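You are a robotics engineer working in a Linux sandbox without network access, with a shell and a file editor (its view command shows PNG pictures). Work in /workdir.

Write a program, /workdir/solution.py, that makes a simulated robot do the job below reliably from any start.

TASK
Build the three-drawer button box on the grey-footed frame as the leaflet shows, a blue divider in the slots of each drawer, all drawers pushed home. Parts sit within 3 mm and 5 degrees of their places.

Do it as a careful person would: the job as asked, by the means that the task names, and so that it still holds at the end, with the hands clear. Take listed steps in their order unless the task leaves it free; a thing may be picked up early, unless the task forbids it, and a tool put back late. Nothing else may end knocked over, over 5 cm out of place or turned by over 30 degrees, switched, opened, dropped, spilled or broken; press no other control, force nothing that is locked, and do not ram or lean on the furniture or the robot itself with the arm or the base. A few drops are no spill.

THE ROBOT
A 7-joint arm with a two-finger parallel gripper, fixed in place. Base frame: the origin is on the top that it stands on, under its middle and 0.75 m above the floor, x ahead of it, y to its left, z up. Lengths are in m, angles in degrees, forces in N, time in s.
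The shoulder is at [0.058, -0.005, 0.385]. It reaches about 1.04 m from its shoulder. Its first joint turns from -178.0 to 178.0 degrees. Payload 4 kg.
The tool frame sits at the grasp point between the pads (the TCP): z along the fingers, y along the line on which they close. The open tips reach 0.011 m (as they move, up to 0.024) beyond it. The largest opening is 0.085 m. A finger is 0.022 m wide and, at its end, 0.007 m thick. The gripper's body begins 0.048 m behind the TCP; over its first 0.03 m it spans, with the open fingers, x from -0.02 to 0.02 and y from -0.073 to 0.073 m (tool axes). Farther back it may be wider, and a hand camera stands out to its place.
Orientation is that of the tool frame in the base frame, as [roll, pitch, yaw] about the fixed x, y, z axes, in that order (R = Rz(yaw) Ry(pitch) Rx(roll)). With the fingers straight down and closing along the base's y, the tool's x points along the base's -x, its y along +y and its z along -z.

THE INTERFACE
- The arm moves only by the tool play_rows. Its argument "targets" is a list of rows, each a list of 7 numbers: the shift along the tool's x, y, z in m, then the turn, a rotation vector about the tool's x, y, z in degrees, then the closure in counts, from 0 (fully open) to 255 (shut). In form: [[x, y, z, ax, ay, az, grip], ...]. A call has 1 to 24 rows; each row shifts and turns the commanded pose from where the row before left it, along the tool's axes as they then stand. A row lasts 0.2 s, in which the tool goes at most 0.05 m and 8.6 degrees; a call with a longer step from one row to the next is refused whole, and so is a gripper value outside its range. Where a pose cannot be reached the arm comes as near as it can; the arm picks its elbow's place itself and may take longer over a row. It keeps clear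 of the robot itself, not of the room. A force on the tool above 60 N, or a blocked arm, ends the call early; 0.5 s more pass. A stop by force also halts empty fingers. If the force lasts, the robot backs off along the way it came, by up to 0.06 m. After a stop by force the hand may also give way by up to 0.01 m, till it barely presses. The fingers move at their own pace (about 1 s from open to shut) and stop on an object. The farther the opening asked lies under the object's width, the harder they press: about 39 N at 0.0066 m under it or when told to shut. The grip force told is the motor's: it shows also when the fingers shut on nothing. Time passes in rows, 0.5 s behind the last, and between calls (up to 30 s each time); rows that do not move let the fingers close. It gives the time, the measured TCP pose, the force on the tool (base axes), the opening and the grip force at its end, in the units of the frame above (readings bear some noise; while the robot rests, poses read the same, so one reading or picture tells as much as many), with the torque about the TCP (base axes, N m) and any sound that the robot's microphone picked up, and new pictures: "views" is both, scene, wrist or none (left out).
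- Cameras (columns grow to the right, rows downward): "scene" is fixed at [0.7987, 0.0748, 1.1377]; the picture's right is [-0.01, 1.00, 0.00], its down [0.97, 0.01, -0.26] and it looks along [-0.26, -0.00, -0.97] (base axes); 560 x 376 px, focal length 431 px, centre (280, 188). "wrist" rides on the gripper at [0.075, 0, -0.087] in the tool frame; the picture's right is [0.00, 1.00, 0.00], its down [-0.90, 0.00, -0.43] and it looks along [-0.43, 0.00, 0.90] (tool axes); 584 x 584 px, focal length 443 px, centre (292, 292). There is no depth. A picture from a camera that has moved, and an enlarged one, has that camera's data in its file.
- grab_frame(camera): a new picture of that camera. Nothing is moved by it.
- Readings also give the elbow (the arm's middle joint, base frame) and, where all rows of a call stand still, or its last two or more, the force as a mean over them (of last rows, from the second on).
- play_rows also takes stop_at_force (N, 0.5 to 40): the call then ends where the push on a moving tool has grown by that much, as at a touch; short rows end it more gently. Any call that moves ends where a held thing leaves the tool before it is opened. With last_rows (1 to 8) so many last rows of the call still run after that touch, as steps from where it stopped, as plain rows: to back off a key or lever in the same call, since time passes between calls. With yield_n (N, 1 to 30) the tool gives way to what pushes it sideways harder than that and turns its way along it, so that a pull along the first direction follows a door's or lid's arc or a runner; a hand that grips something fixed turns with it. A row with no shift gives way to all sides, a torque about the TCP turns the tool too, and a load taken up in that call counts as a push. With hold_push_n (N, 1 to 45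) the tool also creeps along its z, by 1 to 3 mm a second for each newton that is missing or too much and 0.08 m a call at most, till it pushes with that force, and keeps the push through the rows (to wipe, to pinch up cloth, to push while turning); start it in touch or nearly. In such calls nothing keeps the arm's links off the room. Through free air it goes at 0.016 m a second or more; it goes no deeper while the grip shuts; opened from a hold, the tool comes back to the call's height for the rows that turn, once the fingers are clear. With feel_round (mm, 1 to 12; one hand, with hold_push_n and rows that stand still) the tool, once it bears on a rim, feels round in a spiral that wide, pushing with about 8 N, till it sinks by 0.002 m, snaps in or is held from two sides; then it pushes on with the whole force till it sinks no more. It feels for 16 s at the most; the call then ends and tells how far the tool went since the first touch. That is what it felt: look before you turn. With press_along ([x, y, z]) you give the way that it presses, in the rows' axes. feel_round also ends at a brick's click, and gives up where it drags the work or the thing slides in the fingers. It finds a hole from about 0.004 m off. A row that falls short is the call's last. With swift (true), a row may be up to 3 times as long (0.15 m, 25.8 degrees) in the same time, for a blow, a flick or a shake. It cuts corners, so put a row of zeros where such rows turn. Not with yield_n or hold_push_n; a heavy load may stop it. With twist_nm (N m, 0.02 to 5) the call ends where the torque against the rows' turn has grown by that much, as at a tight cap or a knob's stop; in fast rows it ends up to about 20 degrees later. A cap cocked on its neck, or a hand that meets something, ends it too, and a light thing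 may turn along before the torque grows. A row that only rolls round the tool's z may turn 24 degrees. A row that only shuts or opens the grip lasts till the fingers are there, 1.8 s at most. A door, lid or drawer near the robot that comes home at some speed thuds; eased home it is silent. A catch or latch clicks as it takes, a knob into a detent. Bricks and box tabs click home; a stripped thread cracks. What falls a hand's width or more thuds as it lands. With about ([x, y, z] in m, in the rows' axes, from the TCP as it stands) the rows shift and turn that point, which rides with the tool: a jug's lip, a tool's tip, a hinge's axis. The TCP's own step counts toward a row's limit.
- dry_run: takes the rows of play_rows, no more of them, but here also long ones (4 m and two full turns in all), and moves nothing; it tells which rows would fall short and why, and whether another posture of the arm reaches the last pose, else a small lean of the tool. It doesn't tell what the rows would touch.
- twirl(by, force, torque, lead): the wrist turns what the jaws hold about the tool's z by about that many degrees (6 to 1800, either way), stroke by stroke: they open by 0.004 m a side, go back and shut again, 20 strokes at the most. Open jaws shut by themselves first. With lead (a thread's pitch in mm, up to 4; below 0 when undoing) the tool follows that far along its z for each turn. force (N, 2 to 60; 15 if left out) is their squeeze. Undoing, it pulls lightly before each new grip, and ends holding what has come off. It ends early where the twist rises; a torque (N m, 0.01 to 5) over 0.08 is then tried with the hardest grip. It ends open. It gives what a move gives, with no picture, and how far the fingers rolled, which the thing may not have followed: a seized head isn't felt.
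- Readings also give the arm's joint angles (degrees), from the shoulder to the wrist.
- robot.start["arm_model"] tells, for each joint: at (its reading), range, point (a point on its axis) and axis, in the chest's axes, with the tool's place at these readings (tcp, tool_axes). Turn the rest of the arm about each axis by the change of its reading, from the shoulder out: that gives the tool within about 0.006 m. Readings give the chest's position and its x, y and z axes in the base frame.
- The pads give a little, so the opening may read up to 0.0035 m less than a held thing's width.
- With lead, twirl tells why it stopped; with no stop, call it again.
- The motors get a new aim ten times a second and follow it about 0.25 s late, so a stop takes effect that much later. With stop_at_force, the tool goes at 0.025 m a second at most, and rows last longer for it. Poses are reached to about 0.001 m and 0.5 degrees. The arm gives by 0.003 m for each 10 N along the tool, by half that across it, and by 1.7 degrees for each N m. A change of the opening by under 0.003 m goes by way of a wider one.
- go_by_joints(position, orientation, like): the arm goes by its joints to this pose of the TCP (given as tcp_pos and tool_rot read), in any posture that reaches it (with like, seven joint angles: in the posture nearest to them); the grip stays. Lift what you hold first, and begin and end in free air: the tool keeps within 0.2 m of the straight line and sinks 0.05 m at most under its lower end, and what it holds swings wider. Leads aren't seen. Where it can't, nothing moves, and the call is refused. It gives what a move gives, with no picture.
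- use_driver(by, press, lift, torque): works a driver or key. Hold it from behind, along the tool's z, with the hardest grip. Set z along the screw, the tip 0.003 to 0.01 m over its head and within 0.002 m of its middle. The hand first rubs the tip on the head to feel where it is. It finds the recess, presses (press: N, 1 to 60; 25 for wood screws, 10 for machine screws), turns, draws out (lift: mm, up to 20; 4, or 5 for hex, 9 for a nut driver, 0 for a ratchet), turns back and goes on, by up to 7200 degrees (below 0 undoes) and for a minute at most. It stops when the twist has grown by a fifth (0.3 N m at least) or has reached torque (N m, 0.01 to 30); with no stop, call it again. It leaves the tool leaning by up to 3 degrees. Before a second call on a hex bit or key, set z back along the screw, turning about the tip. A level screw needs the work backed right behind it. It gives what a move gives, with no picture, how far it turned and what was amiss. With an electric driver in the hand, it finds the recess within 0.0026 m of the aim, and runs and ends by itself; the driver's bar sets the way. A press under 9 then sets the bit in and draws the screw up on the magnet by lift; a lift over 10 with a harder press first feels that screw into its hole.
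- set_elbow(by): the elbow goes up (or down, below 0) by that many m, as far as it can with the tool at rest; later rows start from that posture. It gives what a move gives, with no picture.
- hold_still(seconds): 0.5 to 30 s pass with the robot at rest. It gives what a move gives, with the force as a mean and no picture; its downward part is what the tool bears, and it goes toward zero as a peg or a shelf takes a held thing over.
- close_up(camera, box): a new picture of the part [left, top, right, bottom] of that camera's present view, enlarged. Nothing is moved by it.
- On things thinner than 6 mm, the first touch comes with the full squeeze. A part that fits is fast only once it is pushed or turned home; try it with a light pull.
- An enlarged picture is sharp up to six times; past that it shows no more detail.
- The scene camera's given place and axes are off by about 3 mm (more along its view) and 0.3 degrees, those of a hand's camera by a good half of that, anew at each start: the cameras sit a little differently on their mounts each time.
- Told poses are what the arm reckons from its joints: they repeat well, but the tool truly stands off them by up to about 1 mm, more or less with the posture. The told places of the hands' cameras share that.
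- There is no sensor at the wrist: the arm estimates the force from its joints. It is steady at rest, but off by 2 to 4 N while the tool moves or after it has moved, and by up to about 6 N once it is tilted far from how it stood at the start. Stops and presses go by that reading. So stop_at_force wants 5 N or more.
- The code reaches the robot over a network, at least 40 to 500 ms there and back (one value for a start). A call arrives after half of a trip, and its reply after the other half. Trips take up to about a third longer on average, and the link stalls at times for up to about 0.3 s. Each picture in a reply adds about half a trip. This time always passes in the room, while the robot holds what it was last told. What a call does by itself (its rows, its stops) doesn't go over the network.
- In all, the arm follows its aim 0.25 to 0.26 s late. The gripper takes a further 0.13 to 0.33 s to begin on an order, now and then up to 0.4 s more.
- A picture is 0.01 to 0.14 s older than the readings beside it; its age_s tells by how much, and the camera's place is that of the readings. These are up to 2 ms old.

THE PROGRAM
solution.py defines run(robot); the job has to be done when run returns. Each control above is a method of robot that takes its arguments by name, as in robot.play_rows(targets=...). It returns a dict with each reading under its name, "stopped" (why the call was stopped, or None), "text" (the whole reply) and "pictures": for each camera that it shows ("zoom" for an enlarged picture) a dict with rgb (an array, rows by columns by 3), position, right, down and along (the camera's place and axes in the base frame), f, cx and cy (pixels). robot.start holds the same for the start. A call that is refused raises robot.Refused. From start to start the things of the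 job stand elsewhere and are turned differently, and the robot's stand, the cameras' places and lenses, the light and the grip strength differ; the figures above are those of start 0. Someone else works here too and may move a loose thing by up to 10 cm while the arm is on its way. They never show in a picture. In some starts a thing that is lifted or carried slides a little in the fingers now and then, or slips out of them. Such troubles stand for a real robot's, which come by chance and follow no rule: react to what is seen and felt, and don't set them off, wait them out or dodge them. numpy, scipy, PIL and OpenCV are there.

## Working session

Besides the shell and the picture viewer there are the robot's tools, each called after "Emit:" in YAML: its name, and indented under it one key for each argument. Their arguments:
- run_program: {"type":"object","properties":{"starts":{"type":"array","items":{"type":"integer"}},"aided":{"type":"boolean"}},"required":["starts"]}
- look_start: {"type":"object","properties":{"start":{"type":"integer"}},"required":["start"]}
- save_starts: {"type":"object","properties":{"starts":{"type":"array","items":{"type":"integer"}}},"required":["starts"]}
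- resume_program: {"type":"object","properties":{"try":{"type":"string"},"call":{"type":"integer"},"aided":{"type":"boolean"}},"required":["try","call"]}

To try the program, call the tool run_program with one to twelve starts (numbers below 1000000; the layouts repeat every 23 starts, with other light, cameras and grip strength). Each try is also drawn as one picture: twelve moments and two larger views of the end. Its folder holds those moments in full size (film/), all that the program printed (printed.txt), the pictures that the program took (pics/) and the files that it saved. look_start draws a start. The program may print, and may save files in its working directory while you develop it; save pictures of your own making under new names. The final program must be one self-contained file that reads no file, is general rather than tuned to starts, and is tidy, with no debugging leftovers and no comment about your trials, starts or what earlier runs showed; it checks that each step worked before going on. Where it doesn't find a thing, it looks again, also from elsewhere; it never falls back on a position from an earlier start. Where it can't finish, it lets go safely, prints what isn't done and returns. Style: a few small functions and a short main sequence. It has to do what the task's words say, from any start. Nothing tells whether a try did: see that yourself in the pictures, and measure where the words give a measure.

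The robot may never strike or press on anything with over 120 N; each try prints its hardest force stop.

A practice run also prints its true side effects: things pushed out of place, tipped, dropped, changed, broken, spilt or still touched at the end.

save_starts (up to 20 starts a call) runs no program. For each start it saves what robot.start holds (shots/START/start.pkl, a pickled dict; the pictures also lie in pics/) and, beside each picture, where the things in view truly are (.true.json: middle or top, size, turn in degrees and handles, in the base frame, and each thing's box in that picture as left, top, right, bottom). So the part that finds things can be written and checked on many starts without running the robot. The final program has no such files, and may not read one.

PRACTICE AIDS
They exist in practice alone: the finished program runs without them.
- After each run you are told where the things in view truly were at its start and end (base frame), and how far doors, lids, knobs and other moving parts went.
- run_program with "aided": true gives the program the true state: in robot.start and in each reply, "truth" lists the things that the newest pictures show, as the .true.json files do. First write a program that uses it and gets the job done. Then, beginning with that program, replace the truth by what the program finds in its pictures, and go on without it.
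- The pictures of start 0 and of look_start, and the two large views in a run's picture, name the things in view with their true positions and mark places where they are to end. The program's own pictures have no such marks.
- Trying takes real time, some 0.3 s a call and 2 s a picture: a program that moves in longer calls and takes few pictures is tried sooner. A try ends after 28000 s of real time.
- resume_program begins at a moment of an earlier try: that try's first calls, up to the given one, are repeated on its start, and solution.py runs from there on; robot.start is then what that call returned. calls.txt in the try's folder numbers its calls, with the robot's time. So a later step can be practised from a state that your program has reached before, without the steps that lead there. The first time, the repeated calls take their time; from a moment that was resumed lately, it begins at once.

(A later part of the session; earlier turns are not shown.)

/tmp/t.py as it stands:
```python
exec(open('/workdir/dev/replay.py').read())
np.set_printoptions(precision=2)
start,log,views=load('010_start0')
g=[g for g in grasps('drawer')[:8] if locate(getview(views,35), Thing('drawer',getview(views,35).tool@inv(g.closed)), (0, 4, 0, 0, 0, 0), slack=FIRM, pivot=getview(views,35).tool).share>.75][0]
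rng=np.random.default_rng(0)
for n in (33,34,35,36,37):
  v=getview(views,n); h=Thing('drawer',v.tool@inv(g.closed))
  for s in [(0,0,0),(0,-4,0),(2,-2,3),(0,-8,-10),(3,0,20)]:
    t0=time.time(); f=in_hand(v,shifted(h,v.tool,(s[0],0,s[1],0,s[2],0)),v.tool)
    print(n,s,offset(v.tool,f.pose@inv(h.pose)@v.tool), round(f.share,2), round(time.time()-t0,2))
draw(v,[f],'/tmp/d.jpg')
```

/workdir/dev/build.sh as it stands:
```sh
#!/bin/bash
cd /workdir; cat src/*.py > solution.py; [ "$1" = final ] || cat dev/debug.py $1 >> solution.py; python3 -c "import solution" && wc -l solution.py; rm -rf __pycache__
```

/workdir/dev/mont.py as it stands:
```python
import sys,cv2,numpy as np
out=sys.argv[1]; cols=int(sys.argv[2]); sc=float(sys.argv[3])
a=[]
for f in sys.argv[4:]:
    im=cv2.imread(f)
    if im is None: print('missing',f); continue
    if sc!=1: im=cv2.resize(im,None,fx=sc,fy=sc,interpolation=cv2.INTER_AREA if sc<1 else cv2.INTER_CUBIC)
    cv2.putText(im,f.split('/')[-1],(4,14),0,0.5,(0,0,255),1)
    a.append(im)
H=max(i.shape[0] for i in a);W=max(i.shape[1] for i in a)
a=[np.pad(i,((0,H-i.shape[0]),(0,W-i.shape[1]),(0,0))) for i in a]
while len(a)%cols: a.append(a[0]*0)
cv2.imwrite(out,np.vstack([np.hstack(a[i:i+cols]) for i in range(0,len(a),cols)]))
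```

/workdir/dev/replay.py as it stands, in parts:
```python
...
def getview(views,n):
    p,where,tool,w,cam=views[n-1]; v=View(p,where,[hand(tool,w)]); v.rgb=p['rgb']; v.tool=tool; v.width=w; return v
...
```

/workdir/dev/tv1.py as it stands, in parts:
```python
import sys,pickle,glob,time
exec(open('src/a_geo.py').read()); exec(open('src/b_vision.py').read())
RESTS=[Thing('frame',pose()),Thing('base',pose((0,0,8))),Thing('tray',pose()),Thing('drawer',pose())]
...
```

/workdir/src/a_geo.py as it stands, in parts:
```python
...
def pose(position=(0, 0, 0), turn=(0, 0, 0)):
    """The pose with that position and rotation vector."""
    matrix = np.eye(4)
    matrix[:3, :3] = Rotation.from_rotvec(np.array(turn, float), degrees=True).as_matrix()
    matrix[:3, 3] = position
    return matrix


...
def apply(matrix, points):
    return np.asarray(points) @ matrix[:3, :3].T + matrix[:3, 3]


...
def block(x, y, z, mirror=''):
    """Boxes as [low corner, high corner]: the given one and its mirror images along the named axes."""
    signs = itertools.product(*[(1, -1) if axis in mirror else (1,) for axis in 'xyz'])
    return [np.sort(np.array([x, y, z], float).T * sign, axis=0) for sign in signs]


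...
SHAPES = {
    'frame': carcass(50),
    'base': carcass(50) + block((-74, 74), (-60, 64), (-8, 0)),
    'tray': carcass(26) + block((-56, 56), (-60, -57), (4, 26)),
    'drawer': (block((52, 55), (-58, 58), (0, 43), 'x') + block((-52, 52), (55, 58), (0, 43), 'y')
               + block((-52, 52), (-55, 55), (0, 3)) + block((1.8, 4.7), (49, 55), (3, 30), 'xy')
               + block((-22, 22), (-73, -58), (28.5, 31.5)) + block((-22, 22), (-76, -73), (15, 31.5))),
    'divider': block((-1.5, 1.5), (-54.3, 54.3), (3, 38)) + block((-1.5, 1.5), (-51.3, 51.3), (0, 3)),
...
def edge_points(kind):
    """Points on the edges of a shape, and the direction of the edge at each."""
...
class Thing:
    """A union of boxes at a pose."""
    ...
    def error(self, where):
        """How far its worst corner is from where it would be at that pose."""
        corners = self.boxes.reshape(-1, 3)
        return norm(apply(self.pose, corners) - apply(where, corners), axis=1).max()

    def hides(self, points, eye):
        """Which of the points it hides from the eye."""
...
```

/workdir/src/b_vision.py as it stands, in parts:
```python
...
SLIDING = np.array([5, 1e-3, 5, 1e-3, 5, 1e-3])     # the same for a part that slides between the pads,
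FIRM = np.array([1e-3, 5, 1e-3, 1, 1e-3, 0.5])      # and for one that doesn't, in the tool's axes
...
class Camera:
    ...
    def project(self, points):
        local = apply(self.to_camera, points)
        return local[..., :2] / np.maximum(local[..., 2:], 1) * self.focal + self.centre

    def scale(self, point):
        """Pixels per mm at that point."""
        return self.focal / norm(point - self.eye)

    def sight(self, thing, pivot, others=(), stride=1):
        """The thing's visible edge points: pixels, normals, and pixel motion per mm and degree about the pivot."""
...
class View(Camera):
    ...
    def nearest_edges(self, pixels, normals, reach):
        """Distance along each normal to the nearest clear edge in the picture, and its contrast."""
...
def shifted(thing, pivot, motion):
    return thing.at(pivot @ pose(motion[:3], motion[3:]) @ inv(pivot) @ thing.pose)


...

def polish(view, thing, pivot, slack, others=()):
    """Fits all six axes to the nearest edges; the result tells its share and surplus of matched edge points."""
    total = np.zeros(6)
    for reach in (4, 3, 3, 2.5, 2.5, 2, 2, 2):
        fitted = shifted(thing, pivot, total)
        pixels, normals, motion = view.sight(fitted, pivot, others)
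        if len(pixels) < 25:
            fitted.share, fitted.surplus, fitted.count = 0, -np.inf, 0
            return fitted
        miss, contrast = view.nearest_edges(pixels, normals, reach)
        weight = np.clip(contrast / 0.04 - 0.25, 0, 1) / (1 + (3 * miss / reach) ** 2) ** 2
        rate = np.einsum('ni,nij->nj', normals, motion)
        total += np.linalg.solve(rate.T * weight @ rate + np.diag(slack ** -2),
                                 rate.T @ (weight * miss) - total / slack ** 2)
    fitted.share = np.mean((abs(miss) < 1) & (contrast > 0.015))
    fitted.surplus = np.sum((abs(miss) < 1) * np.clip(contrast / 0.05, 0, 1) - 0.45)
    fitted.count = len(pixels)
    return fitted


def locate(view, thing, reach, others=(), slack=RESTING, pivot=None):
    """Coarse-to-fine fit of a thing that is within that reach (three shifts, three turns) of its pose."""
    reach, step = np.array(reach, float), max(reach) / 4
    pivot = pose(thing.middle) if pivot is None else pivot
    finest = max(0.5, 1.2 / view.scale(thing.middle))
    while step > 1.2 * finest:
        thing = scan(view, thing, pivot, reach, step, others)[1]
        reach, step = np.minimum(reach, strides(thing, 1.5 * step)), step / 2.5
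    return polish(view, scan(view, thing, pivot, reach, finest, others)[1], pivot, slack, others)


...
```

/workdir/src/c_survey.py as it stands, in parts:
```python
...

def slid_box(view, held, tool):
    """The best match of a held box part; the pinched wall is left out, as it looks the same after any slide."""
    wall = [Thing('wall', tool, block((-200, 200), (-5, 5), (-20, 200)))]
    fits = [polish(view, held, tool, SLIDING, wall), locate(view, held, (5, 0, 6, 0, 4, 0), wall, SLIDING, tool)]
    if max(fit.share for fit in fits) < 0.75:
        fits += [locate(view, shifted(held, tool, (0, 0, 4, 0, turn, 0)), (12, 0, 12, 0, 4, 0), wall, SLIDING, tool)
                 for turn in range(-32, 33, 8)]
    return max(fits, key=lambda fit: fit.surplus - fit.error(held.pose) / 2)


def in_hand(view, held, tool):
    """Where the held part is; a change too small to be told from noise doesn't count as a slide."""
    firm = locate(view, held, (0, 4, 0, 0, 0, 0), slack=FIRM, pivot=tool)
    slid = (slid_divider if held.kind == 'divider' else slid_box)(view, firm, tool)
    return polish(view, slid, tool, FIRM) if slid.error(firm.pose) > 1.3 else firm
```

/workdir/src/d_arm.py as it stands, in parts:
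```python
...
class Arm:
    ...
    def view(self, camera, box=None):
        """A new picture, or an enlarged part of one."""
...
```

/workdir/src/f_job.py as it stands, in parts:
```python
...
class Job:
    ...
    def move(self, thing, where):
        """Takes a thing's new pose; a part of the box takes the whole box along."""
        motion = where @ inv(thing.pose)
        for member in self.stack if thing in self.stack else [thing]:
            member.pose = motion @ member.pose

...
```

View /tmp/m4.png

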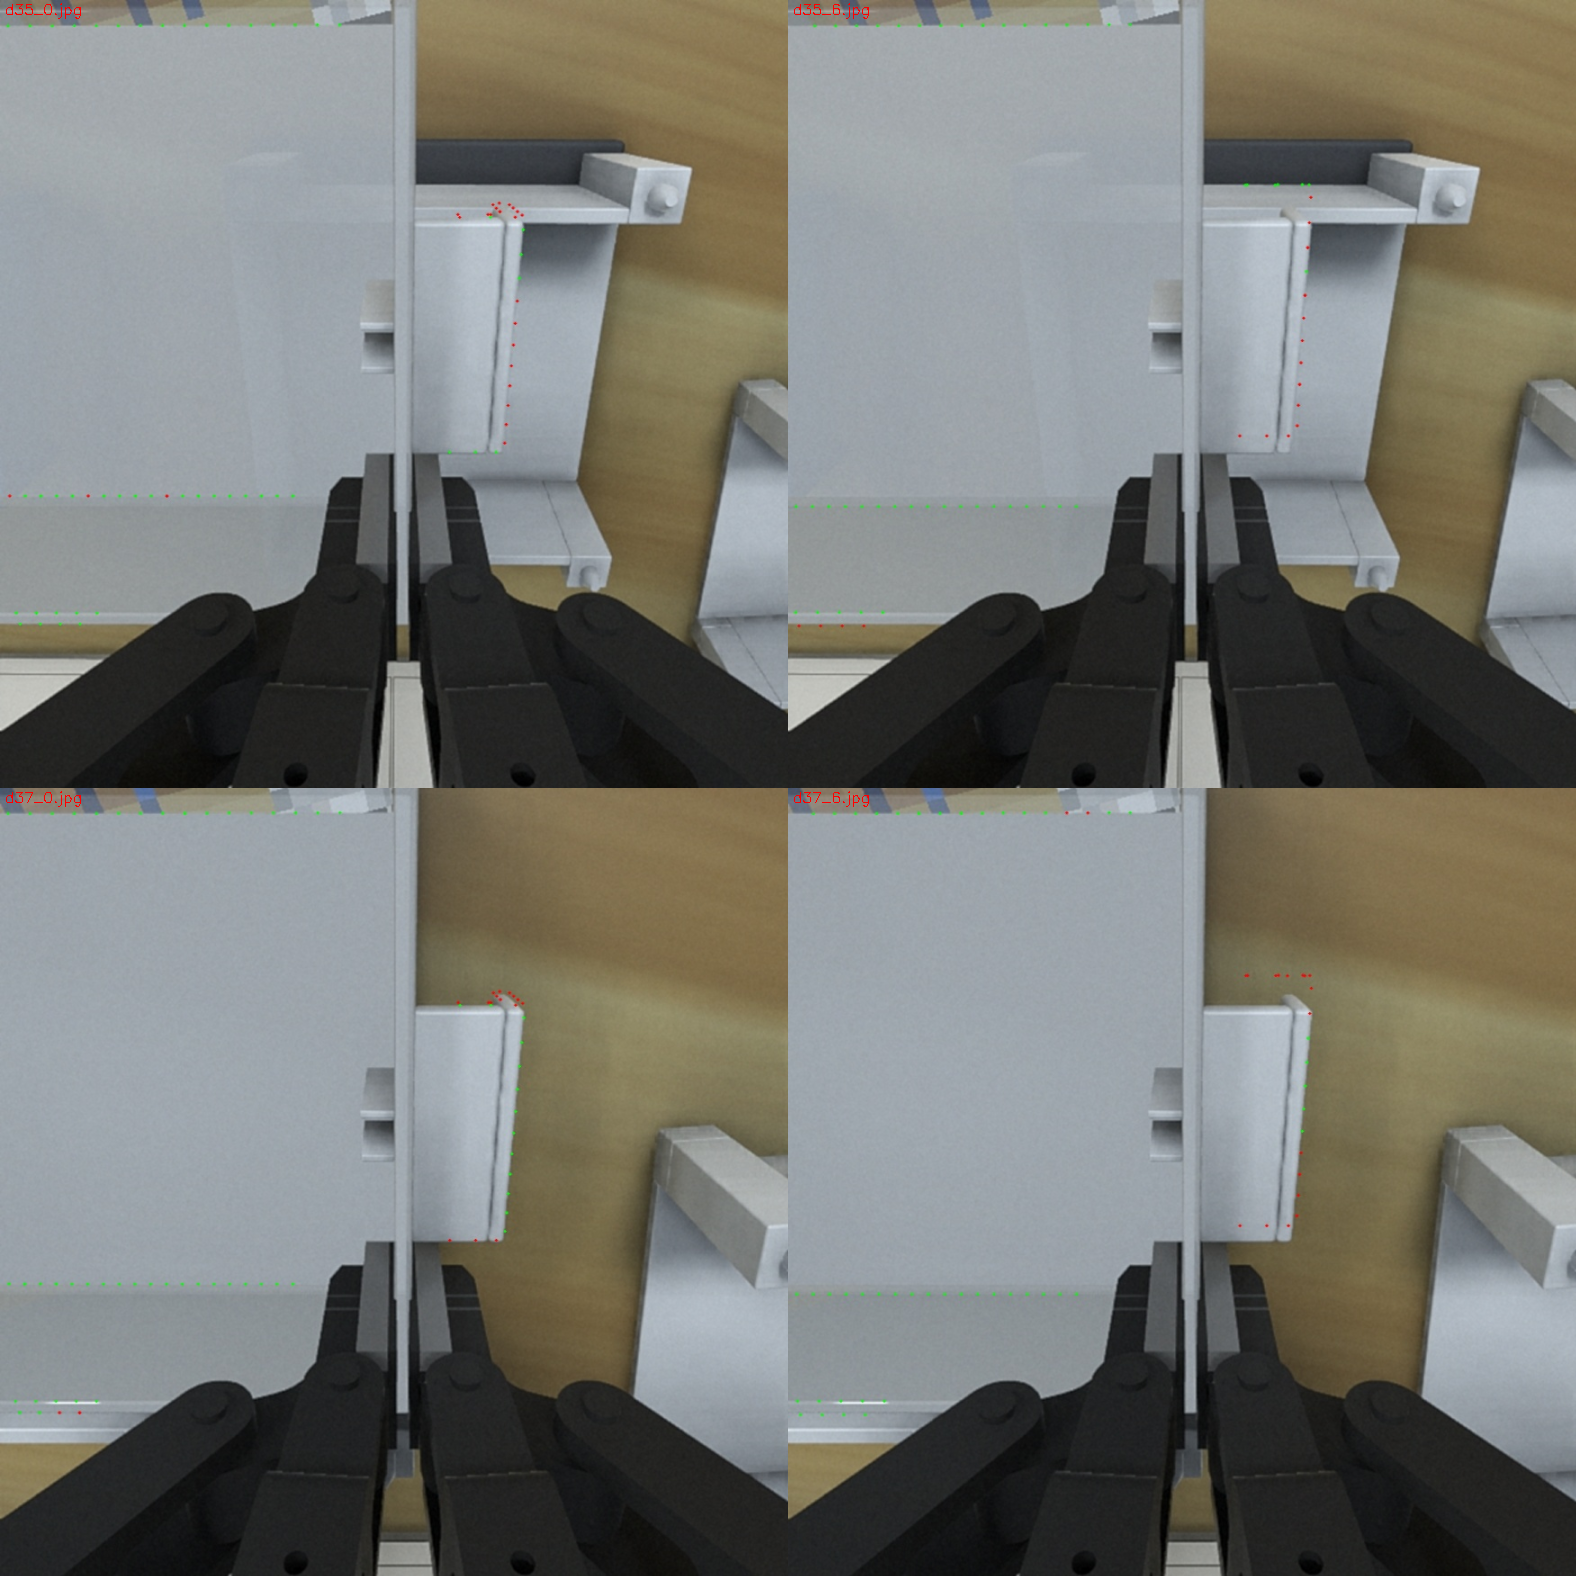

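```bash
cd /workdir && python3 - <<'E'
p='src/b_vision.py'; s=open(p).read()
a=s.index("def polish("); b=s.index("def locate(")
s=s[:a]+'''def polish(view, thing, pivot, slack, others=()):
    """Fits all six axes to the nearest edges; the result tells its share and surplus of matched edge points,
    among those that the free axes can move."""
    total, tolerance = np.zeros(6), max(1, 0.4 * view.scale(thing.middle))
    for reach in np.array([4, 3, 3, 2.5, 2.5, 2, 2, 2]) * tolerance:
        fitted = shifted(thing, pivot, total)
        pixels, normals, motion = view.sight(fitted, pivot, others)
        rate = np.einsum('ni,nij->nj', normals, motion)
        telling = norm(rate * slack, axis=1) > 2
        if telling.sum() < 25:
            fitted.share, fitted.surplus, fitted.count = 0, -np.inf, 0
            return fitted
        miss, contrast = view.nearest_edges(pixels, normals, reach)
        weight = np.clip(contrast / 0.04 - 0.25, 0, 1) / (1 + (3 * miss / reach) ** 2) ** 2
        total += np.linalg.solve(rate.T * weight @ rate + np.diag(slack ** -2),
                                 rate.T @ (weight * miss) - total / slack ** 2)
    contrast = (contrast * (abs(miss) < tolerance))[telling]
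    fitted.share, fitted.surplus = np.mean(contrast > 0.015), np.sum(np.clip(contrast / 0.05, 0, 1) - 0.45)
    fitted.count = len(contrast)
    return fitted


'''+s[b:]
open(p,'w').write(s)
p='src/c_survey.py'; s=open(p).read()
a=s.index("def slid_box("); b=s.index("def in_hand(")
s=s[:a]+'''def slid_box(view, held, tool):
    fits = [polish(view, held, tool, SLIDING)]
    fits += [locate(view, shifted(held, tool, (0, 0, sunk, 0, turn, 0)), (6, 0, 6, 0, 3, 0), (), SLIDING, tool)
             for sunk in (0, 10) for turn in range(-30, 31, 6) if fits[0].share < 0.85]
    return max(fits, key=lambda fit: fit.surplus - fit.error(held.pose) / 5)


'''+s[b:]
open(p,'w').write(s)
E
cat > /tmp/t3.py <<'E'
exec(open('/tmp/t.py').read().split('rng=')[0])
from scipy.optimize import minimize
def shape(p):
    hw,ht,hth,ly0,ly1,lz,r0,r1,ry,rz=p
    return (block((52, 55), (-58, 58), (0, 43), 'x') + block((-52, 52), (55, 58), (0, 43), 'y') + block((-52, 52), (-55, 55), (0, 3)) + block((r0,r1), (ry, 55), (3, rz), 'xy')
               + block((-hw,hw), (-ly0, -58), (ht-hth, ht)) + block((-hw,hw), (-ly1, -ly0), (lz, ht)))
obs=[]
for n in (35,36,37):
    v=getview(views,n); h=Thing('drawer',v.tool@inv(g.closed)); obs.append((v,locate(v, h, (0, 4, 0, 0, 0, 0), slack=FIRM, pivot=v.tool).pose))
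for n,P in [(30,pose((706.5,155.6,0),(0,0,7))),(31,pose((706.5,155.6,0),(0,0,7))),(32,pose((570,-28.4,0),(0,0,-58.8))),(38,pose((449.2,127.4,12),(0,0,-33))),(39,pose((657.9,371.2,0),(0,0,-132))),(43,pose((452.5,126,11.2),(0,0,-33))),(46,pose((452.5,126,11.2),(0,0,-33))),(52,pose((452.5,126,11.2),(0,0,-33)))]:
    v=getview(views,n); f=locate(v,Thing('drawer',P),(4,4,0,0,0,1)); print(n,f.share); obs.append((v,f.pose))
p0=np.array([22,31.5,3,73,76,15,1.8,4.7,49,30.]); names='hw ht hth ly0 ly1 lz r0 r1 ry rz'.split()
def score(p):
    SHAPES['drawer']=shape(p); edge_points.cache_clear()
    pts,d=edge_points('drawer'); keep=(pts[:,1]<-58.2)|((abs(pts[:,0])<8)&(abs(pts[:,1])<54.9)&(abs(pts[:,1])>45))
    pts,d=pts[keep],d[keep]; tot=0;cnt=0
    for v,P in obs:
        t=Thing('drawer',P); w=apply(P,pts); px=v.project(w); ok=((px>6)&(px<v.size-7)).all(1)&~t.hides(w,v.eye)&~v.blockers[0].hides(w,v.eye)
        if not ok.any(): continue
        al=v.project(w+.1*d@P[:3,:3].T)-px; nm=al[:,::-1]*[-1,1]/norm(al,axis=1,keepdims=True)
        m,c=v.nearest_edges(px[ok],nm[ok],3); tot+=np.sum(np.clip(c/.05,0,1)*np.exp(-(m/1.0)**2)); cnt+=ok.sum()
    return tot/cnt
p=p0.copy(); print(score(p))
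for it in range(2):
  for i in range(10):
    ds=np.arange(-1.5,1.51,.25)*(3 if names[i] in('lz',) else 1 if names[i] not in ('r0','r1') else .5)
    sc=[score(p+np.eye(10)[i]*d) for d in ds]; p[i]+=ds[np.argmax(sc)]; print(names[i],p[i],np.round(sc,3).tolist())
E
python3 /tmp/t3.py
```

```text
30 0.9126819126819127
31 0.9417879417879418
32 0.9118942731277533
38 0.845
39 0.945
43 0.8506493506493507
46 0.907725321888412
52 0.8942528735632184
0.5819823822728107
hw 22.0 [0.523, 0.546, 0.542, 0.543, 0.563, 0.581, 0.582, 0.566, 0.53, 0.512, 0.506, 0.51, 0.506]
ht 31.5 [0.551, 0.561, 0.57, 0.577, 0.576, 0.581, 0.582, 0.577, 0.564, 0.547, 0.534, 0.524, 0.516]
hth 1.5 [0.588, 0.587, 0.586, 0.586, 0.584, 0.584, 0.582, 0.581, 0.581, 0.58, 0.58, 0.579, 0.578]
ly0 74.5 [0.585, 0.585, 0.586, 0.589, 0.591, 0.591, 0.588, 0.586, 0.586, 0.585, 0.591, 0.591, 0.591]
ly1 76.0 [0.469, 0.539, 0.541, 0.549, 0.562, 0.589, 0.591, 0.558, 0.536, 0.524, 0.519, 0.517, 0.516]
lz 15.75 [0.583, 0.584, 0.59, 0.592, 0.592, 0.591, 0.591, 0.595, 0.595, 0.594, 0.593, 0.595, 0.595]
r0 1.925 [0.496, 0.513, 0.53, 0.548, 0.565, 0.581, 0.595, 0.602, 0.596, 0.575, 0.541, 0.513, 0.488]
r1 4.7 [0.49, 0.499, 0.518, 0.542, 0.572, 0.59, 0.602, 0.601, 0.59, 0.565, 0.54, 0.511, 0.487]
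ry 49.0 [0.381, 0.393, 0.411, 0.435, 0.481, 0.549, 0.602, 0.588, 0.54, 0.496, 0.468, 0.447, 0.44]
rz 31.5 [0.592, 0.592, 0.595, 0.598, 0.602, 0.604, 0.602, 0.602, 0.603, 0.604, 0.61, 0.613, 0.614]
hw 22.0 [0.56, 0.563, 0.556, 0.56, 0.571, 0.587, 0.614, 0.606, 0.569, 0.544, 0.532, 0.534, 0.535]
ht 31.5 [0.574, 0.583, 0.593, 0.599, 0.605, 0.611, 0.614, 0.605, 0.591, 0.573, 0.558, 0.546, 0.537]
hth 1.0 [0.486, 0.574, 0.582, 0.606, 0.615, 0.614, 0.614, 0.613, 0.612, 0.611, 0.61, 0.61, 0.609]
ly0 76.0 [0.616, 0.613, 0.61, 0.612, 0.617, 0.616, 0.615, 0.62, 0.624, 0.621, 0.618, 0.614, 0.642]
ly1 76.0 [0.624, 0.629, 0.632, 0.63, 0.625, 0.622, 0.642, 0.583, 0.562, 0.551, 0.547, 0.546, 0.546]
lz 11.25 [0.642, 0.642, 0.642, 0.642, 0.642, 0.642, 0.642, 0.642, 0.642, 0.642, 0.642, 0.642, 0.642]
r0 1.925 [0.559, 0.574, 0.592, 0.612, 0.628, 0.642, 0.642, 0.631, 0.615, 0.578, 0.556, 0.538, 0.524]
r1 4.7 [0.525, 0.532, 0.546, 0.571, 0.609, 0.633, 0.642, 0.64, 0.628, 0.604, 0.577, 0.553, 0.532]
ry 49.0 [0.434, 0.445, 0.46, 0.486, 0.528, 0.593, 0.642, 0.621, 0.574, 0.535, 0.504, 0.493, 0.493]
rz 31.5 [0.634, 0.634, 0.634, 0.636, 0.638, 0.641, 0.642, 0.641, 0.638, 0.636, 0.631, 0.626, 0.621]
```

```bash
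cd /workdir && sed -i 's/block((1.8, 4.7), (49, 55), (3, 30), .xy.)/block((1.9, 4.7), (49, 55), (3, 31), '"'xy'"')/; s/block((-22, 22), (-76, -73), (15, 31.5))/block((-22, 22), (-76, -73), (17, 31.5))/' src/a_geo.py && grep -n "1.9, 4.7" src/a_geo.py && python3 /tmp/t.py
```

```text
81:               + block((-52, 52), (-55, 55), (0, 3)) + block((1.9, 4.7), (49, 55), (3, 31), 'xy')
33 (0, 0, 0) [ 0.01  1.79 -0.01 -0.27 -0.   -0.29] 0.88 0.72
33 (0, -4, 0) [ 1.26  1.94 -0.14 -0.02 -1.22 -0.39] 0.87 0.6
33 (2, -2, 3) [-0.04  1.82  0.43 -0.02 -0.01 -0.2 ] 0.89 0.63
33 (0, -8, -10) [-0.23  1.75  0.25 -0.17  0.18 -0.19] 0.9 0.64
33 (3, 0, 20) [-0.19  1.66  0.15 -0.14 -0.03 -0.07] 0.91 0.58
34 (0, 0, 0) [ 0.01  1.77 -0.01 -0.31 -0.   -0.29] 0.88 0.67
34 (0, -4, 0) [-0.43  1.83  0.63 -0.14  0.57 -0.26] 0.83 0.57
34 (2, -2, 3) [-0.15  1.79  0.43 -0.1   0.1  -0.18] 0.9 0.58
34 (0, -8, -10) [-0.21  1.74  0.26 -0.17  0.11 -0.15] 0.92 0.58
34 (3, 0, 20) [-0.26  1.73  0.37 -0.13  0.14 -0.12] 0.91 0.55
35 (0, 0, 0) [ 0.    1.72 -0.   -0.19  0.   -0.15] 0.9 0.78
35 (0, -4, 0) [ 1.55  1.92 -0.46 -0.04 -1.47 -0.33] 0.87 0.57
35 (2, -2, 3) [ 0.14  1.8   0.17 -0.08 -0.1  -0.18] 0.89 0.61
35 (0, -8, -10) [ 7.1   1.79 -4.45 -0.07 -7.71 -0.16] 0.81 0.59
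35 (3, 0, 20) [-0.26  1.68  0.23 -0.13  0.23 -0.08] 0.9 0.54
36 (0, 0, 0) [ 0.    1.69 -0.01 -0.24 -0.   -0.14] 0.9 0.6
36 (0, -4, 0) [ 0.01  1.84  0.07 -0.35  0.29 -0.38] 0.81 0.44
36 (2, -2, 3) [-0.26  1.84 -0.15 -0.01  0.31 -0.2 ] 0.88 0.54
36 (0, -8, -10) [-0.39  1.75  0.42 -0.14  0.49 -0.15] 0.84 0.51
36 (3, 0, 20) [-0.39  1.73  0.44 -0.11  0.43 -0.11] 0.84 0.5
37 (0, 0, 0) [ 0.    1.74 -0.   -0.13 -0.   -0.1 ] 0.93 0.08
37 (0, -4, 0) [-0.    1.81 -0.19 -0.2   0.2  -0.23] 0.92 0.53
37 (2, -2, 3) [-0.35  1.77  0.13 -0.19  0.52 -0.16] 0.92 0.53
37 (0, -8, -10) [-0.34  1.73  0.25 -0.11  0.37 -0.07] 0.93 0.52
37 (3, 0, 20) [ 0.25  1.68 -0.35 -0.17 -0.39 -0.04] 0.95 0.49
```

```bash
cd /workdir && dev/build.sh
```

```text
1115 solution.py
```

Emit:
run_program:
  starts: [0]

```text
start 0: the program ran to its end; ended at 183 s after 88 calls; force stops 0; side effects: chest divider is still touched; picture: runs/012_start0/film.png
truly, at the start (base frame, m): grey-footed drawer frame middle [0.453, 0.131, 0.033], turned -33.0 degrees; white drawer frame middle [0.282, 0.015, 0.029], turned 152.0 degrees; white drawer frame middle [0.251, -0.193, 0.029], turned 133.0 degrees; white top tray middle [0.077, -0.293, 0.013], turned -152.0 degrees; frosted drawer middle [0.649, 0.378, 0.022], turned -132.0 degrees; blue divider middle [0.535, 0.25, 0.025], turned 45.0 degrees; frosted drawer middle [0.565, -0.033, 0.022], turned -59.0 degrees; blue divider middle [0.564, 0.278, 0.025], turned 45.0 degrees; frosted drawer middle [0.709, 0.15, 0.022], turned 7.0 degrees; blue divider middle [0.592, 0.306, 0.025], turned 45.0 degrees
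truly, at the end (base frame, m): grey-footed drawer frame middle [0.453, 0.133, 0.033], turned -33.0 degrees; white drawer frame middle [0.282, 0.015, 0.029], turned 152.0 degrees; white drawer frame middle [0.251, -0.193, 0.029], turned 133.0 degrees; white top tray middle [0.077, -0.293, 0.013], turned -152.0 degrees; frosted drawer middle [0.649, 0.378, 0.022], turned -132.0 degrees; blue divider middle [0.451, 0.131, 0.092], turned 147.0 degrees; frosted drawer middle [0.565, -0.033, 0.022], turned -59.0 degrees; blue divider middle [0.564, 0.278, 0.025], turned 45.0 degrees; frosted drawer middle [0.446, 0.123, 0.034], turned -33.0 degrees; blue divider middle [0.592, 0.306, 0.025], turned 45.0 degrees; leaflet middle [0.29, 0.372, 0.133], turned 57.0 degrees
4 c68] insert divider pull 0 dither (-0.7, 0, 0) w 2.7 joints [  7.8  39.4 -14.1 112.2  16.6  30.6  23.8]
[ 147.3 c70]    v25 in_hand divider share 0.86 n 126 d [ 7.  0. 17.] [-0.33, -19.74, -0.06] SLID [163.5 526.5 190. ]
[ 147.3 c70]    v25 sight drawer share 0.85 n 242 d [0.9 1.1 0.6] [0.05, 0.04, -0.02] [452.2 126.6  12.1] yaw -32.78 tilt -0.21,-0.35
[ 147.3 c70]    v25 refresh frame share 0.90 n 83 d [-0.5 -0.6 -0.5] [0.03, -0.02, 0.98] [284.7  12.   -0.2] yaw 153.38 tilt -0.14,0.12
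[ 147.3 c70]    v25 refresh drawer share 0.96 n 106 d [0.1 0.2 0.1] [-0.01, -0.02, -0.09] [573.8 -32.   -0.2] yaw -58.92 tilt 0.31,-0.24
[ 151.1 c72]    v26 in_hand divider share 0.86 n 125 d [-0.  -0.2  0. ] [-0.13, -0.0, 0.21]  [162.5 526.5 190. ]
[ 151.1 c72]    v26 refresh drawer share 0.79 n 244 d [-0.2 -0.5 -0.2] [0.05, -0.11, 0.0] [451.8 126.3  12. ] yaw -32.78 tilt -0.10,-0.30
[ 160.3 c76]    ease 47 left [-0.6 -0.3 -0.4] [-0.1 -0.   0.3] F [-0.7, 0.4, 2.6]
[ 161.1 c77]    v27 in_hand divider share 0.79 n 125 d [-10.3   0.1   6.1] [0.07, 1.5, 0.02] SLID [191.5 526.5   nan]
[ 161.1 c77]    insert error divider 11.3 [-0.4 -7.8 -6.6] [1.5 0.2 0.3]
divider: the divider did not go home
[ 163.7 c78] insert divider pull 0 dither (0, 0, 0) w 2.7 joints [  8.1  39.4 -14.1 112.   16.7  31.   23.8]
[ 166.9 c80]    v28 in_hand divider share 0.80 n 183 d [10.8  0.1 -5.8] [0.27, -1.58, -0.29] SLID [162.5 526.5 189. ]
[ 166.9 c80]    v28 sight drawer share 0.92 n 301 d [-0.9  0.9 -0.5] [-0.1, -0.08, 0.07] [451.5 127.5  11.5] yaw -32.71 tilt -0.02,-0.40
[ 166.9 c80]    v28 refresh frame share 0.78 n 116 d [-0.4 -0.5  1.1] [0.03, 0.12, -1.22] [285.3  12.3   0.9] yaw 152.16 tilt -0.27,0.15
[ 166.9 c80]    v28 refresh drawer share 0.96 n 102 d [-1.   0.  -0.2] [0.06, -0.01, 0.09] [573.3 -31.1  -0.5] yaw -58.83 tilt 0.33,-0.18
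[ 170.3 c82]    v29 in_hand divider share 0.89 n 124 d [-0.  -0.1  0. ] [-0.21, -0.0, 0.06]  [163.5 526.5 189. ]
[ 170.3 c82]    v29 refresh drawer share 0.75 n 250 d [-0.2 -0.2  0.1] [-0.11, 0.1, 0.01] [451.2 127.4  11.5] yaw -32.70 tilt -0.12,-0.51
[ 179.6 c86]    ease 47 left [-0.4 -0.  -0.7] [-0.2 -0.1  0.1] F [-0.9, 1.1, 1.8]
[ 180.3 c87]    v30 in_hand divider share 0.67 n 174 d [-12.    0.1 -17.5] [0.43, 22.8, 0.06] SLID [191.5 526.5 330. ]
[ 180.3 c87]    insert error divider 40.5 [ 0.1  7.3 20.6] [22.9  0.5 -0. ]
divider: the divider did not go home
Not done: divider, frame, drawer, divider, frame, drawer, divider, tray
[ 182.5 c88] END real 172 done 1
```

```bash
cd /workdir && cut -c1-220 runs/012_start0/printed.txt | grep -v "refresh frame" | sed -n 12,75p; python3 dev/mont.py /tmp/m5.png 2 0.9 runs/012_start0/v0{17,18,19,27}.jpg
```

```text
[   9.9 c9]    v7 identify drawer share 0.90 n 456 [656.6 372.7   2.3] yaw -132.37 tilt -0.02,-0.44
[   9.9 c10]    v8 identify drawer share 0.94 n 464 [572.4 -27.7   2. ] yaw -59.07 tilt -0.16,-0.45
[   9.9 c11]    v9 identify divider share 0.61 n 218 [535.3 251.1   6.2] yaw -135.17 tilt -0.18,-0.00
[   9.9 c11]    v9 identify divider share 0.97 n 221 [592.5 307.6   6.3] yaw -135.21 tilt -0.05,-0.01
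[   9.9 c11]    v9 identify divider share 0.94 n 221 [563.9 279.1   6.4] yaw -135.05 tilt 0.14,-0.02
[   9.9 c11] fetch drawer [708.7 159.1] at [-37.  -56.5  44. ] lean 0 roll 0 joints [  7.  -10.9   1.8 113.3   0.1  52.8   0.7]
[  32.6 c14]    v10 sight drawer share 0.86 n 458 d [-2.5 -2.8 -0.8] [-0.1, -0.02, 0.27] [706.5 156.   -0.8] yaw 7.02 tilt 0.02,-0.10
[  37.4 c16]    ease 35 left [-0.2  0.5  0.1] [-0.2  0.  -0.2] F [-2.1, 0.9, 0.6]
[  40.2 c18] insert drawer pull 30 dither (0, 0, 0) w 2.7 joints [ 8.5 64.1 -0.5 64.5  0.5 51.5 -2.2]
[  44.7 c20]    v11 in_hand drawer share 0.85 n 147 d [ 0.   1.8 -0. ] [-0.35, -0.0, -0.35]  
[  44.7 c20]    v11 sight base share 0.97 n 154 d [-1.2 -4.  -0.8] [-0.16, -0.03, 0.31] [449.2 127.4   7.2] yaw -32.66 tilt 0.03,-0.16
[  48.9 c22]    v12 in_hand drawer share 0.89 n 153 d [-0.  0.  0.] [0.11, -0.0, -0.02]  
[  61.4 c27]    ease 59 left [-0.3 -0.  -1.6] [ 0.2 -0.1  0.3] F [-0.8, 1.5, -0.4]
[  62.4 c28]    v13 in_hand drawer share 0.92 n 204 d [-0. -0. -0.] [0.1, -0.0, 0.07]  
[  62.4 c28]    insert error drawer 1.0 [-0.   0.5  0.5] [-0.1  0.   0.3]
[  62.4 c28] let_go joints [ 19.1  46.    2.9 126.5 -14.8   7.8 -35.1] ideal [ 17.8  46.1   0.  125.8   0.    8.1 -50.5]
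[  68.1 c31]    v14 sight drawer share 0.88 n 436 d [ 0.2  0.2 -0.3] [0.03, -0.04, -0.23] [449.3 127.1  11.4] yaw -32.62 tilt 0.06,-0.21
[  68.1 c31]    v14 refresh base share 0.97 n 135 d [0.2 0.9 0.1] [0.06, 0.13, 0.02] [449.9 128.1   7.2] yaw -32.64 tilt -0.10,-0.10
[  68.1 c31]    check error drawer 0.5 [ 0.  -0.2  0.2] [-0.1 -0.2  0. ]
[  68.1 c31] fetch divider [535.3 251.1] at [ 0.  0. 48.] lean 0 roll 0 joints [ 28.7  37.7   9.6 118.9 -14.   24.5 -41.1]
[  74.2 c34]    v15 sight divider share 0.99 n 149 d [ 3.3  0.7 -0.6] [0.0, -0.13, 0.36] [533.4 248.3   5.4] yaw -134.81 tilt 0.13,0.00
[  74.2 c34]    v15 refresh drawer share 0.90 n 393 d [ 3.3 -1.2 -0.7] [-0.05, 0.19, 0.37] [653.4 371.1  -0.7] yaw -132.00 tilt -0.19,-0.05
[  79.2 c36]    ease 35 left [0.1 1.1 0.5] [0.3 0.2 0.1] F [-1.1, 0.9, -0.1]
[  82.2 c38] insert divider pull 0 dither (0, 0, 0) w 2.7 joints [ 35.2  54.7  13.1  87.8 -16.9  39.9 -59. ]
[  88.2 c40]    v16 in_hand divider share 0.91 n 127 d [ 0.   1.7 -0. ] [-0.19, -0.0, -0.3]  [162.5 526.5 190. ]
[  88.2 c40]    v16 sight drawer share 0.94 n 256 d [ 3.1 -0.   0.2] [0.02, 0.16, -0.1] [451.9 125.4  11.5] yaw -32.73 tilt -0.10,-0.18
[  88.2 c40]    v16 refresh drawer share 0.93 n 147 d [ 3.9 -1.3 -0.7] [-0.11, -0.28, 0.19] [573.3 -31.7  -0.7] yaw -58.89 tilt 0.28,-0.11
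[  91.4 c42]    v17 in_hand divider share 0.85 n 126 d [-0.  -0.1  0. ] [-0.07, -0.0, 0.07]  [162.5 526.5 190. ]
[  91.4 c42]    v17 refresh drawer share 0.88 n 217 d [ 0.2 -0.1 -0.1] [-0.19, 0.01, 0.1] [452.  125.2  11.4] yaw -32.63 tilt -0.11,-0.37
[ 100.7 c46]    STOP stopped in row 24: the force on the tool changed by as much  [-0.5, 1.0, 0.0] [0.4515, 0.1278, 0.062] [11.5, 48.3, -9.0, 112.9, 18.8, 20.6, 22.0]
[ 100.7 c46]    ease 47 left [ 0.1 -0.3 -1.1] [-0.  -0.4  0.2] F [-0.5, 1.0, 0.0]
[ 101.6 c47]    v18 in_hand divider share 0.75 n 180 d [-10.1   0.1   5.8] [0.33, 1.24, 0.0] SLID [190.5 526.5   nan]
[ 101.6 c47]    insert error divider 10.8 [-0.5 -7.9 -5.7] [1.6 0.4 0.1]
divider: the divider did not go home
[ 104.2 c48] insert divider pull 0 dither (0, 0, 0) w 2.7 joints [  8.3  39.1 -13.6 112.   16.1  31.1  24.3]
[ 107.4 c50]    v19 in_hand divider share 0.80 n 183 d [10.5  0.  -5.9] [-0.06, -1.63, -0.26] SLID [162.5 527.5 189. ]
[ 107.4 c50]    v19 sight drawer share 0.92 n 353 d [-0.6  0.6 -0. ] [-0.21, -0.14, -0.06] [451.8 126.   11.4] yaw -32.69 tilt 0.03,-0.59
[ 107.4 c50]    v19 refresh drawer share 0.96 n 112 d [-0.4  0.8  0.2] [-0.0, -0.02, 0.15] [573.8 -31.   -0.5] yaw -58.73 tilt 0.30,-0.11
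[ 110.8 c52]    v20 in_hand divider share 0.89 n 125 d [-0.  -0.2  0. ] [-0.3, -0.0, 0.23]  [162.5 526.5 190. ]
[ 110.8 c52]    v20 refresh drawer share 0.75 n 247 d [ 0.  -0.8  0.2] [0.24, 0.1, 0.01] [451.4 125.4  11.6] yaw -32.68 tilt -0.07,-0.35
[ 120.1 c56]    ease 46 left [-0.2 -0.7 -1.2] [-0.1  0.   0.1] F [-1.5, 0.4, 3.7]
[ 120.9 c57]    v21 in_hand divider share 0.69 n 175 d [-11.9   0.2 -17.3] [0.47, 22.96, -0.06] SLID [191.5 526.5 331. ]
[ 120.9 c57]    insert error divider 40.8 [-0.3  7.8 21. ] [22.9  0.4  0.1]
divider: the divider did not go home
[ 123.2 c58] insert divider pull 0 dither (0.7, 0, 0) w 2.7 joints [  8.8  40.9 -13.  112.6  17.5  28.7  23. ]
[ 127.0 c60]    v22 in_hand divider share 0.92 n 125 d [ 3.8  0.1 21.1] [-0.45, -23.23, -0.09] SLID [164.5 527.5 190. ]
[ 127.0 c60]    v22 sight drawer share 0.89 n 266 d [-0.8  0.5  0.4] [0.04, 0.05, -0.12] [451.  126.3  12. ] yaw -32.79 tilt -0.12,-0.31
[ 127.0 c60]    v22 refresh drawer share 0.99 n 92 d [ 0.7 -0.7  0.2] [-0.12, 0.01, -0.1] [573.6 -32.   -0.3] yaw -58.83 tilt 0.29,-0.23
[ 130.8 c62]    v23 in_hand divider share 0.84 n 125 d [-0.  -0.2  0. ] [-0.07, -0.0, 0.17]  [163.5 526.5 189. ]
[ 130.8 c62]    v23 refresh drawer share 0.77 n 245 d [-0.1 -0.2 -0.4] [-0.09, 0.05, 0.03] [450.8 126.1  11.6] yaw -32.76 tilt -0.17,-0.40
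[ 140.0 c66]    ease 47 left [-0.1 -0.2 -0.7] [-0.1  0.3 -0. ] F [-1.5, 0.4, 4.2]
[ 140.9 c67]    v24 in_hand divider share 0.68 n 175 d [-12.3   0.3 -13.7] [0.41, 20.13, -0.17] SLID [191.5 526.5 309. ]
[ 140.9 c67]    insert error divider 34.1 [ 0.6  4.8 16. ] [19.9  0.5  0. ]
divider: the divider did not go home
[ 143.4 c68] insert divider pull 0 dither (-0.7, 0, 0) w 2.7 joints [  7.8  39.4 -14.1 112.2  16.6  30.6  23.8]
[ 147.3 c70]    v25 in_hand divider share 0.86 n 126 d [ 7.  0. 17.] [-0.33, -19.74, -0.06] SLID [163.5 526.5 190. ]
[ 147.3 c70]    v25 sight drawer share 0.85 n 242 d [0.9 1.1 0.6] [0.05, 0.04, -0.02] [452.2 126.6  12.1] yaw -32.78 tilt -0.21,-0.35
[ 147.3 c70]    v25 refresh drawer share 0.96 n 106 d [0.1 0.2 0.1] [-0.01, -0.02, -0.09] [573.8 -32.   -0.2] yaw -58.92 tilt 0.31,-0.24
[ 151.1 c72]    v26 in_hand divider share 0.86 n 125 d [-0.  -0.2  0. ] [-0.13, -0.0, 0.21]  [162.5 526.5 190. ]
[ 151.1 c72]    v26 refresh drawer share 0.79 n 244 d [-0.2 -0.5 -0.2] [0.05, -0.11, 0.0] [451.8 126.3  12. ] yaw -32.78 tilt -0.10,-0.30
[ 160.3 c76]    ease 47 left [-0.6 -0.3 -0.4] [-0.1 -0.   0.3] F [-0.7, 0.4, 2.6]
[ 161.1 c77]    v27 in_hand divider share 0.79 n 125 d [-10.3   0.1   6.1] [0.07, 1.5, 0.02] SLID [191.5 526.5   nan]
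[ 161.1 c77]    insert error divider 11.3 [-0.4 -7.8 -6.6] [1.5 0.2 0.3]
divider: the divider did not go home
```

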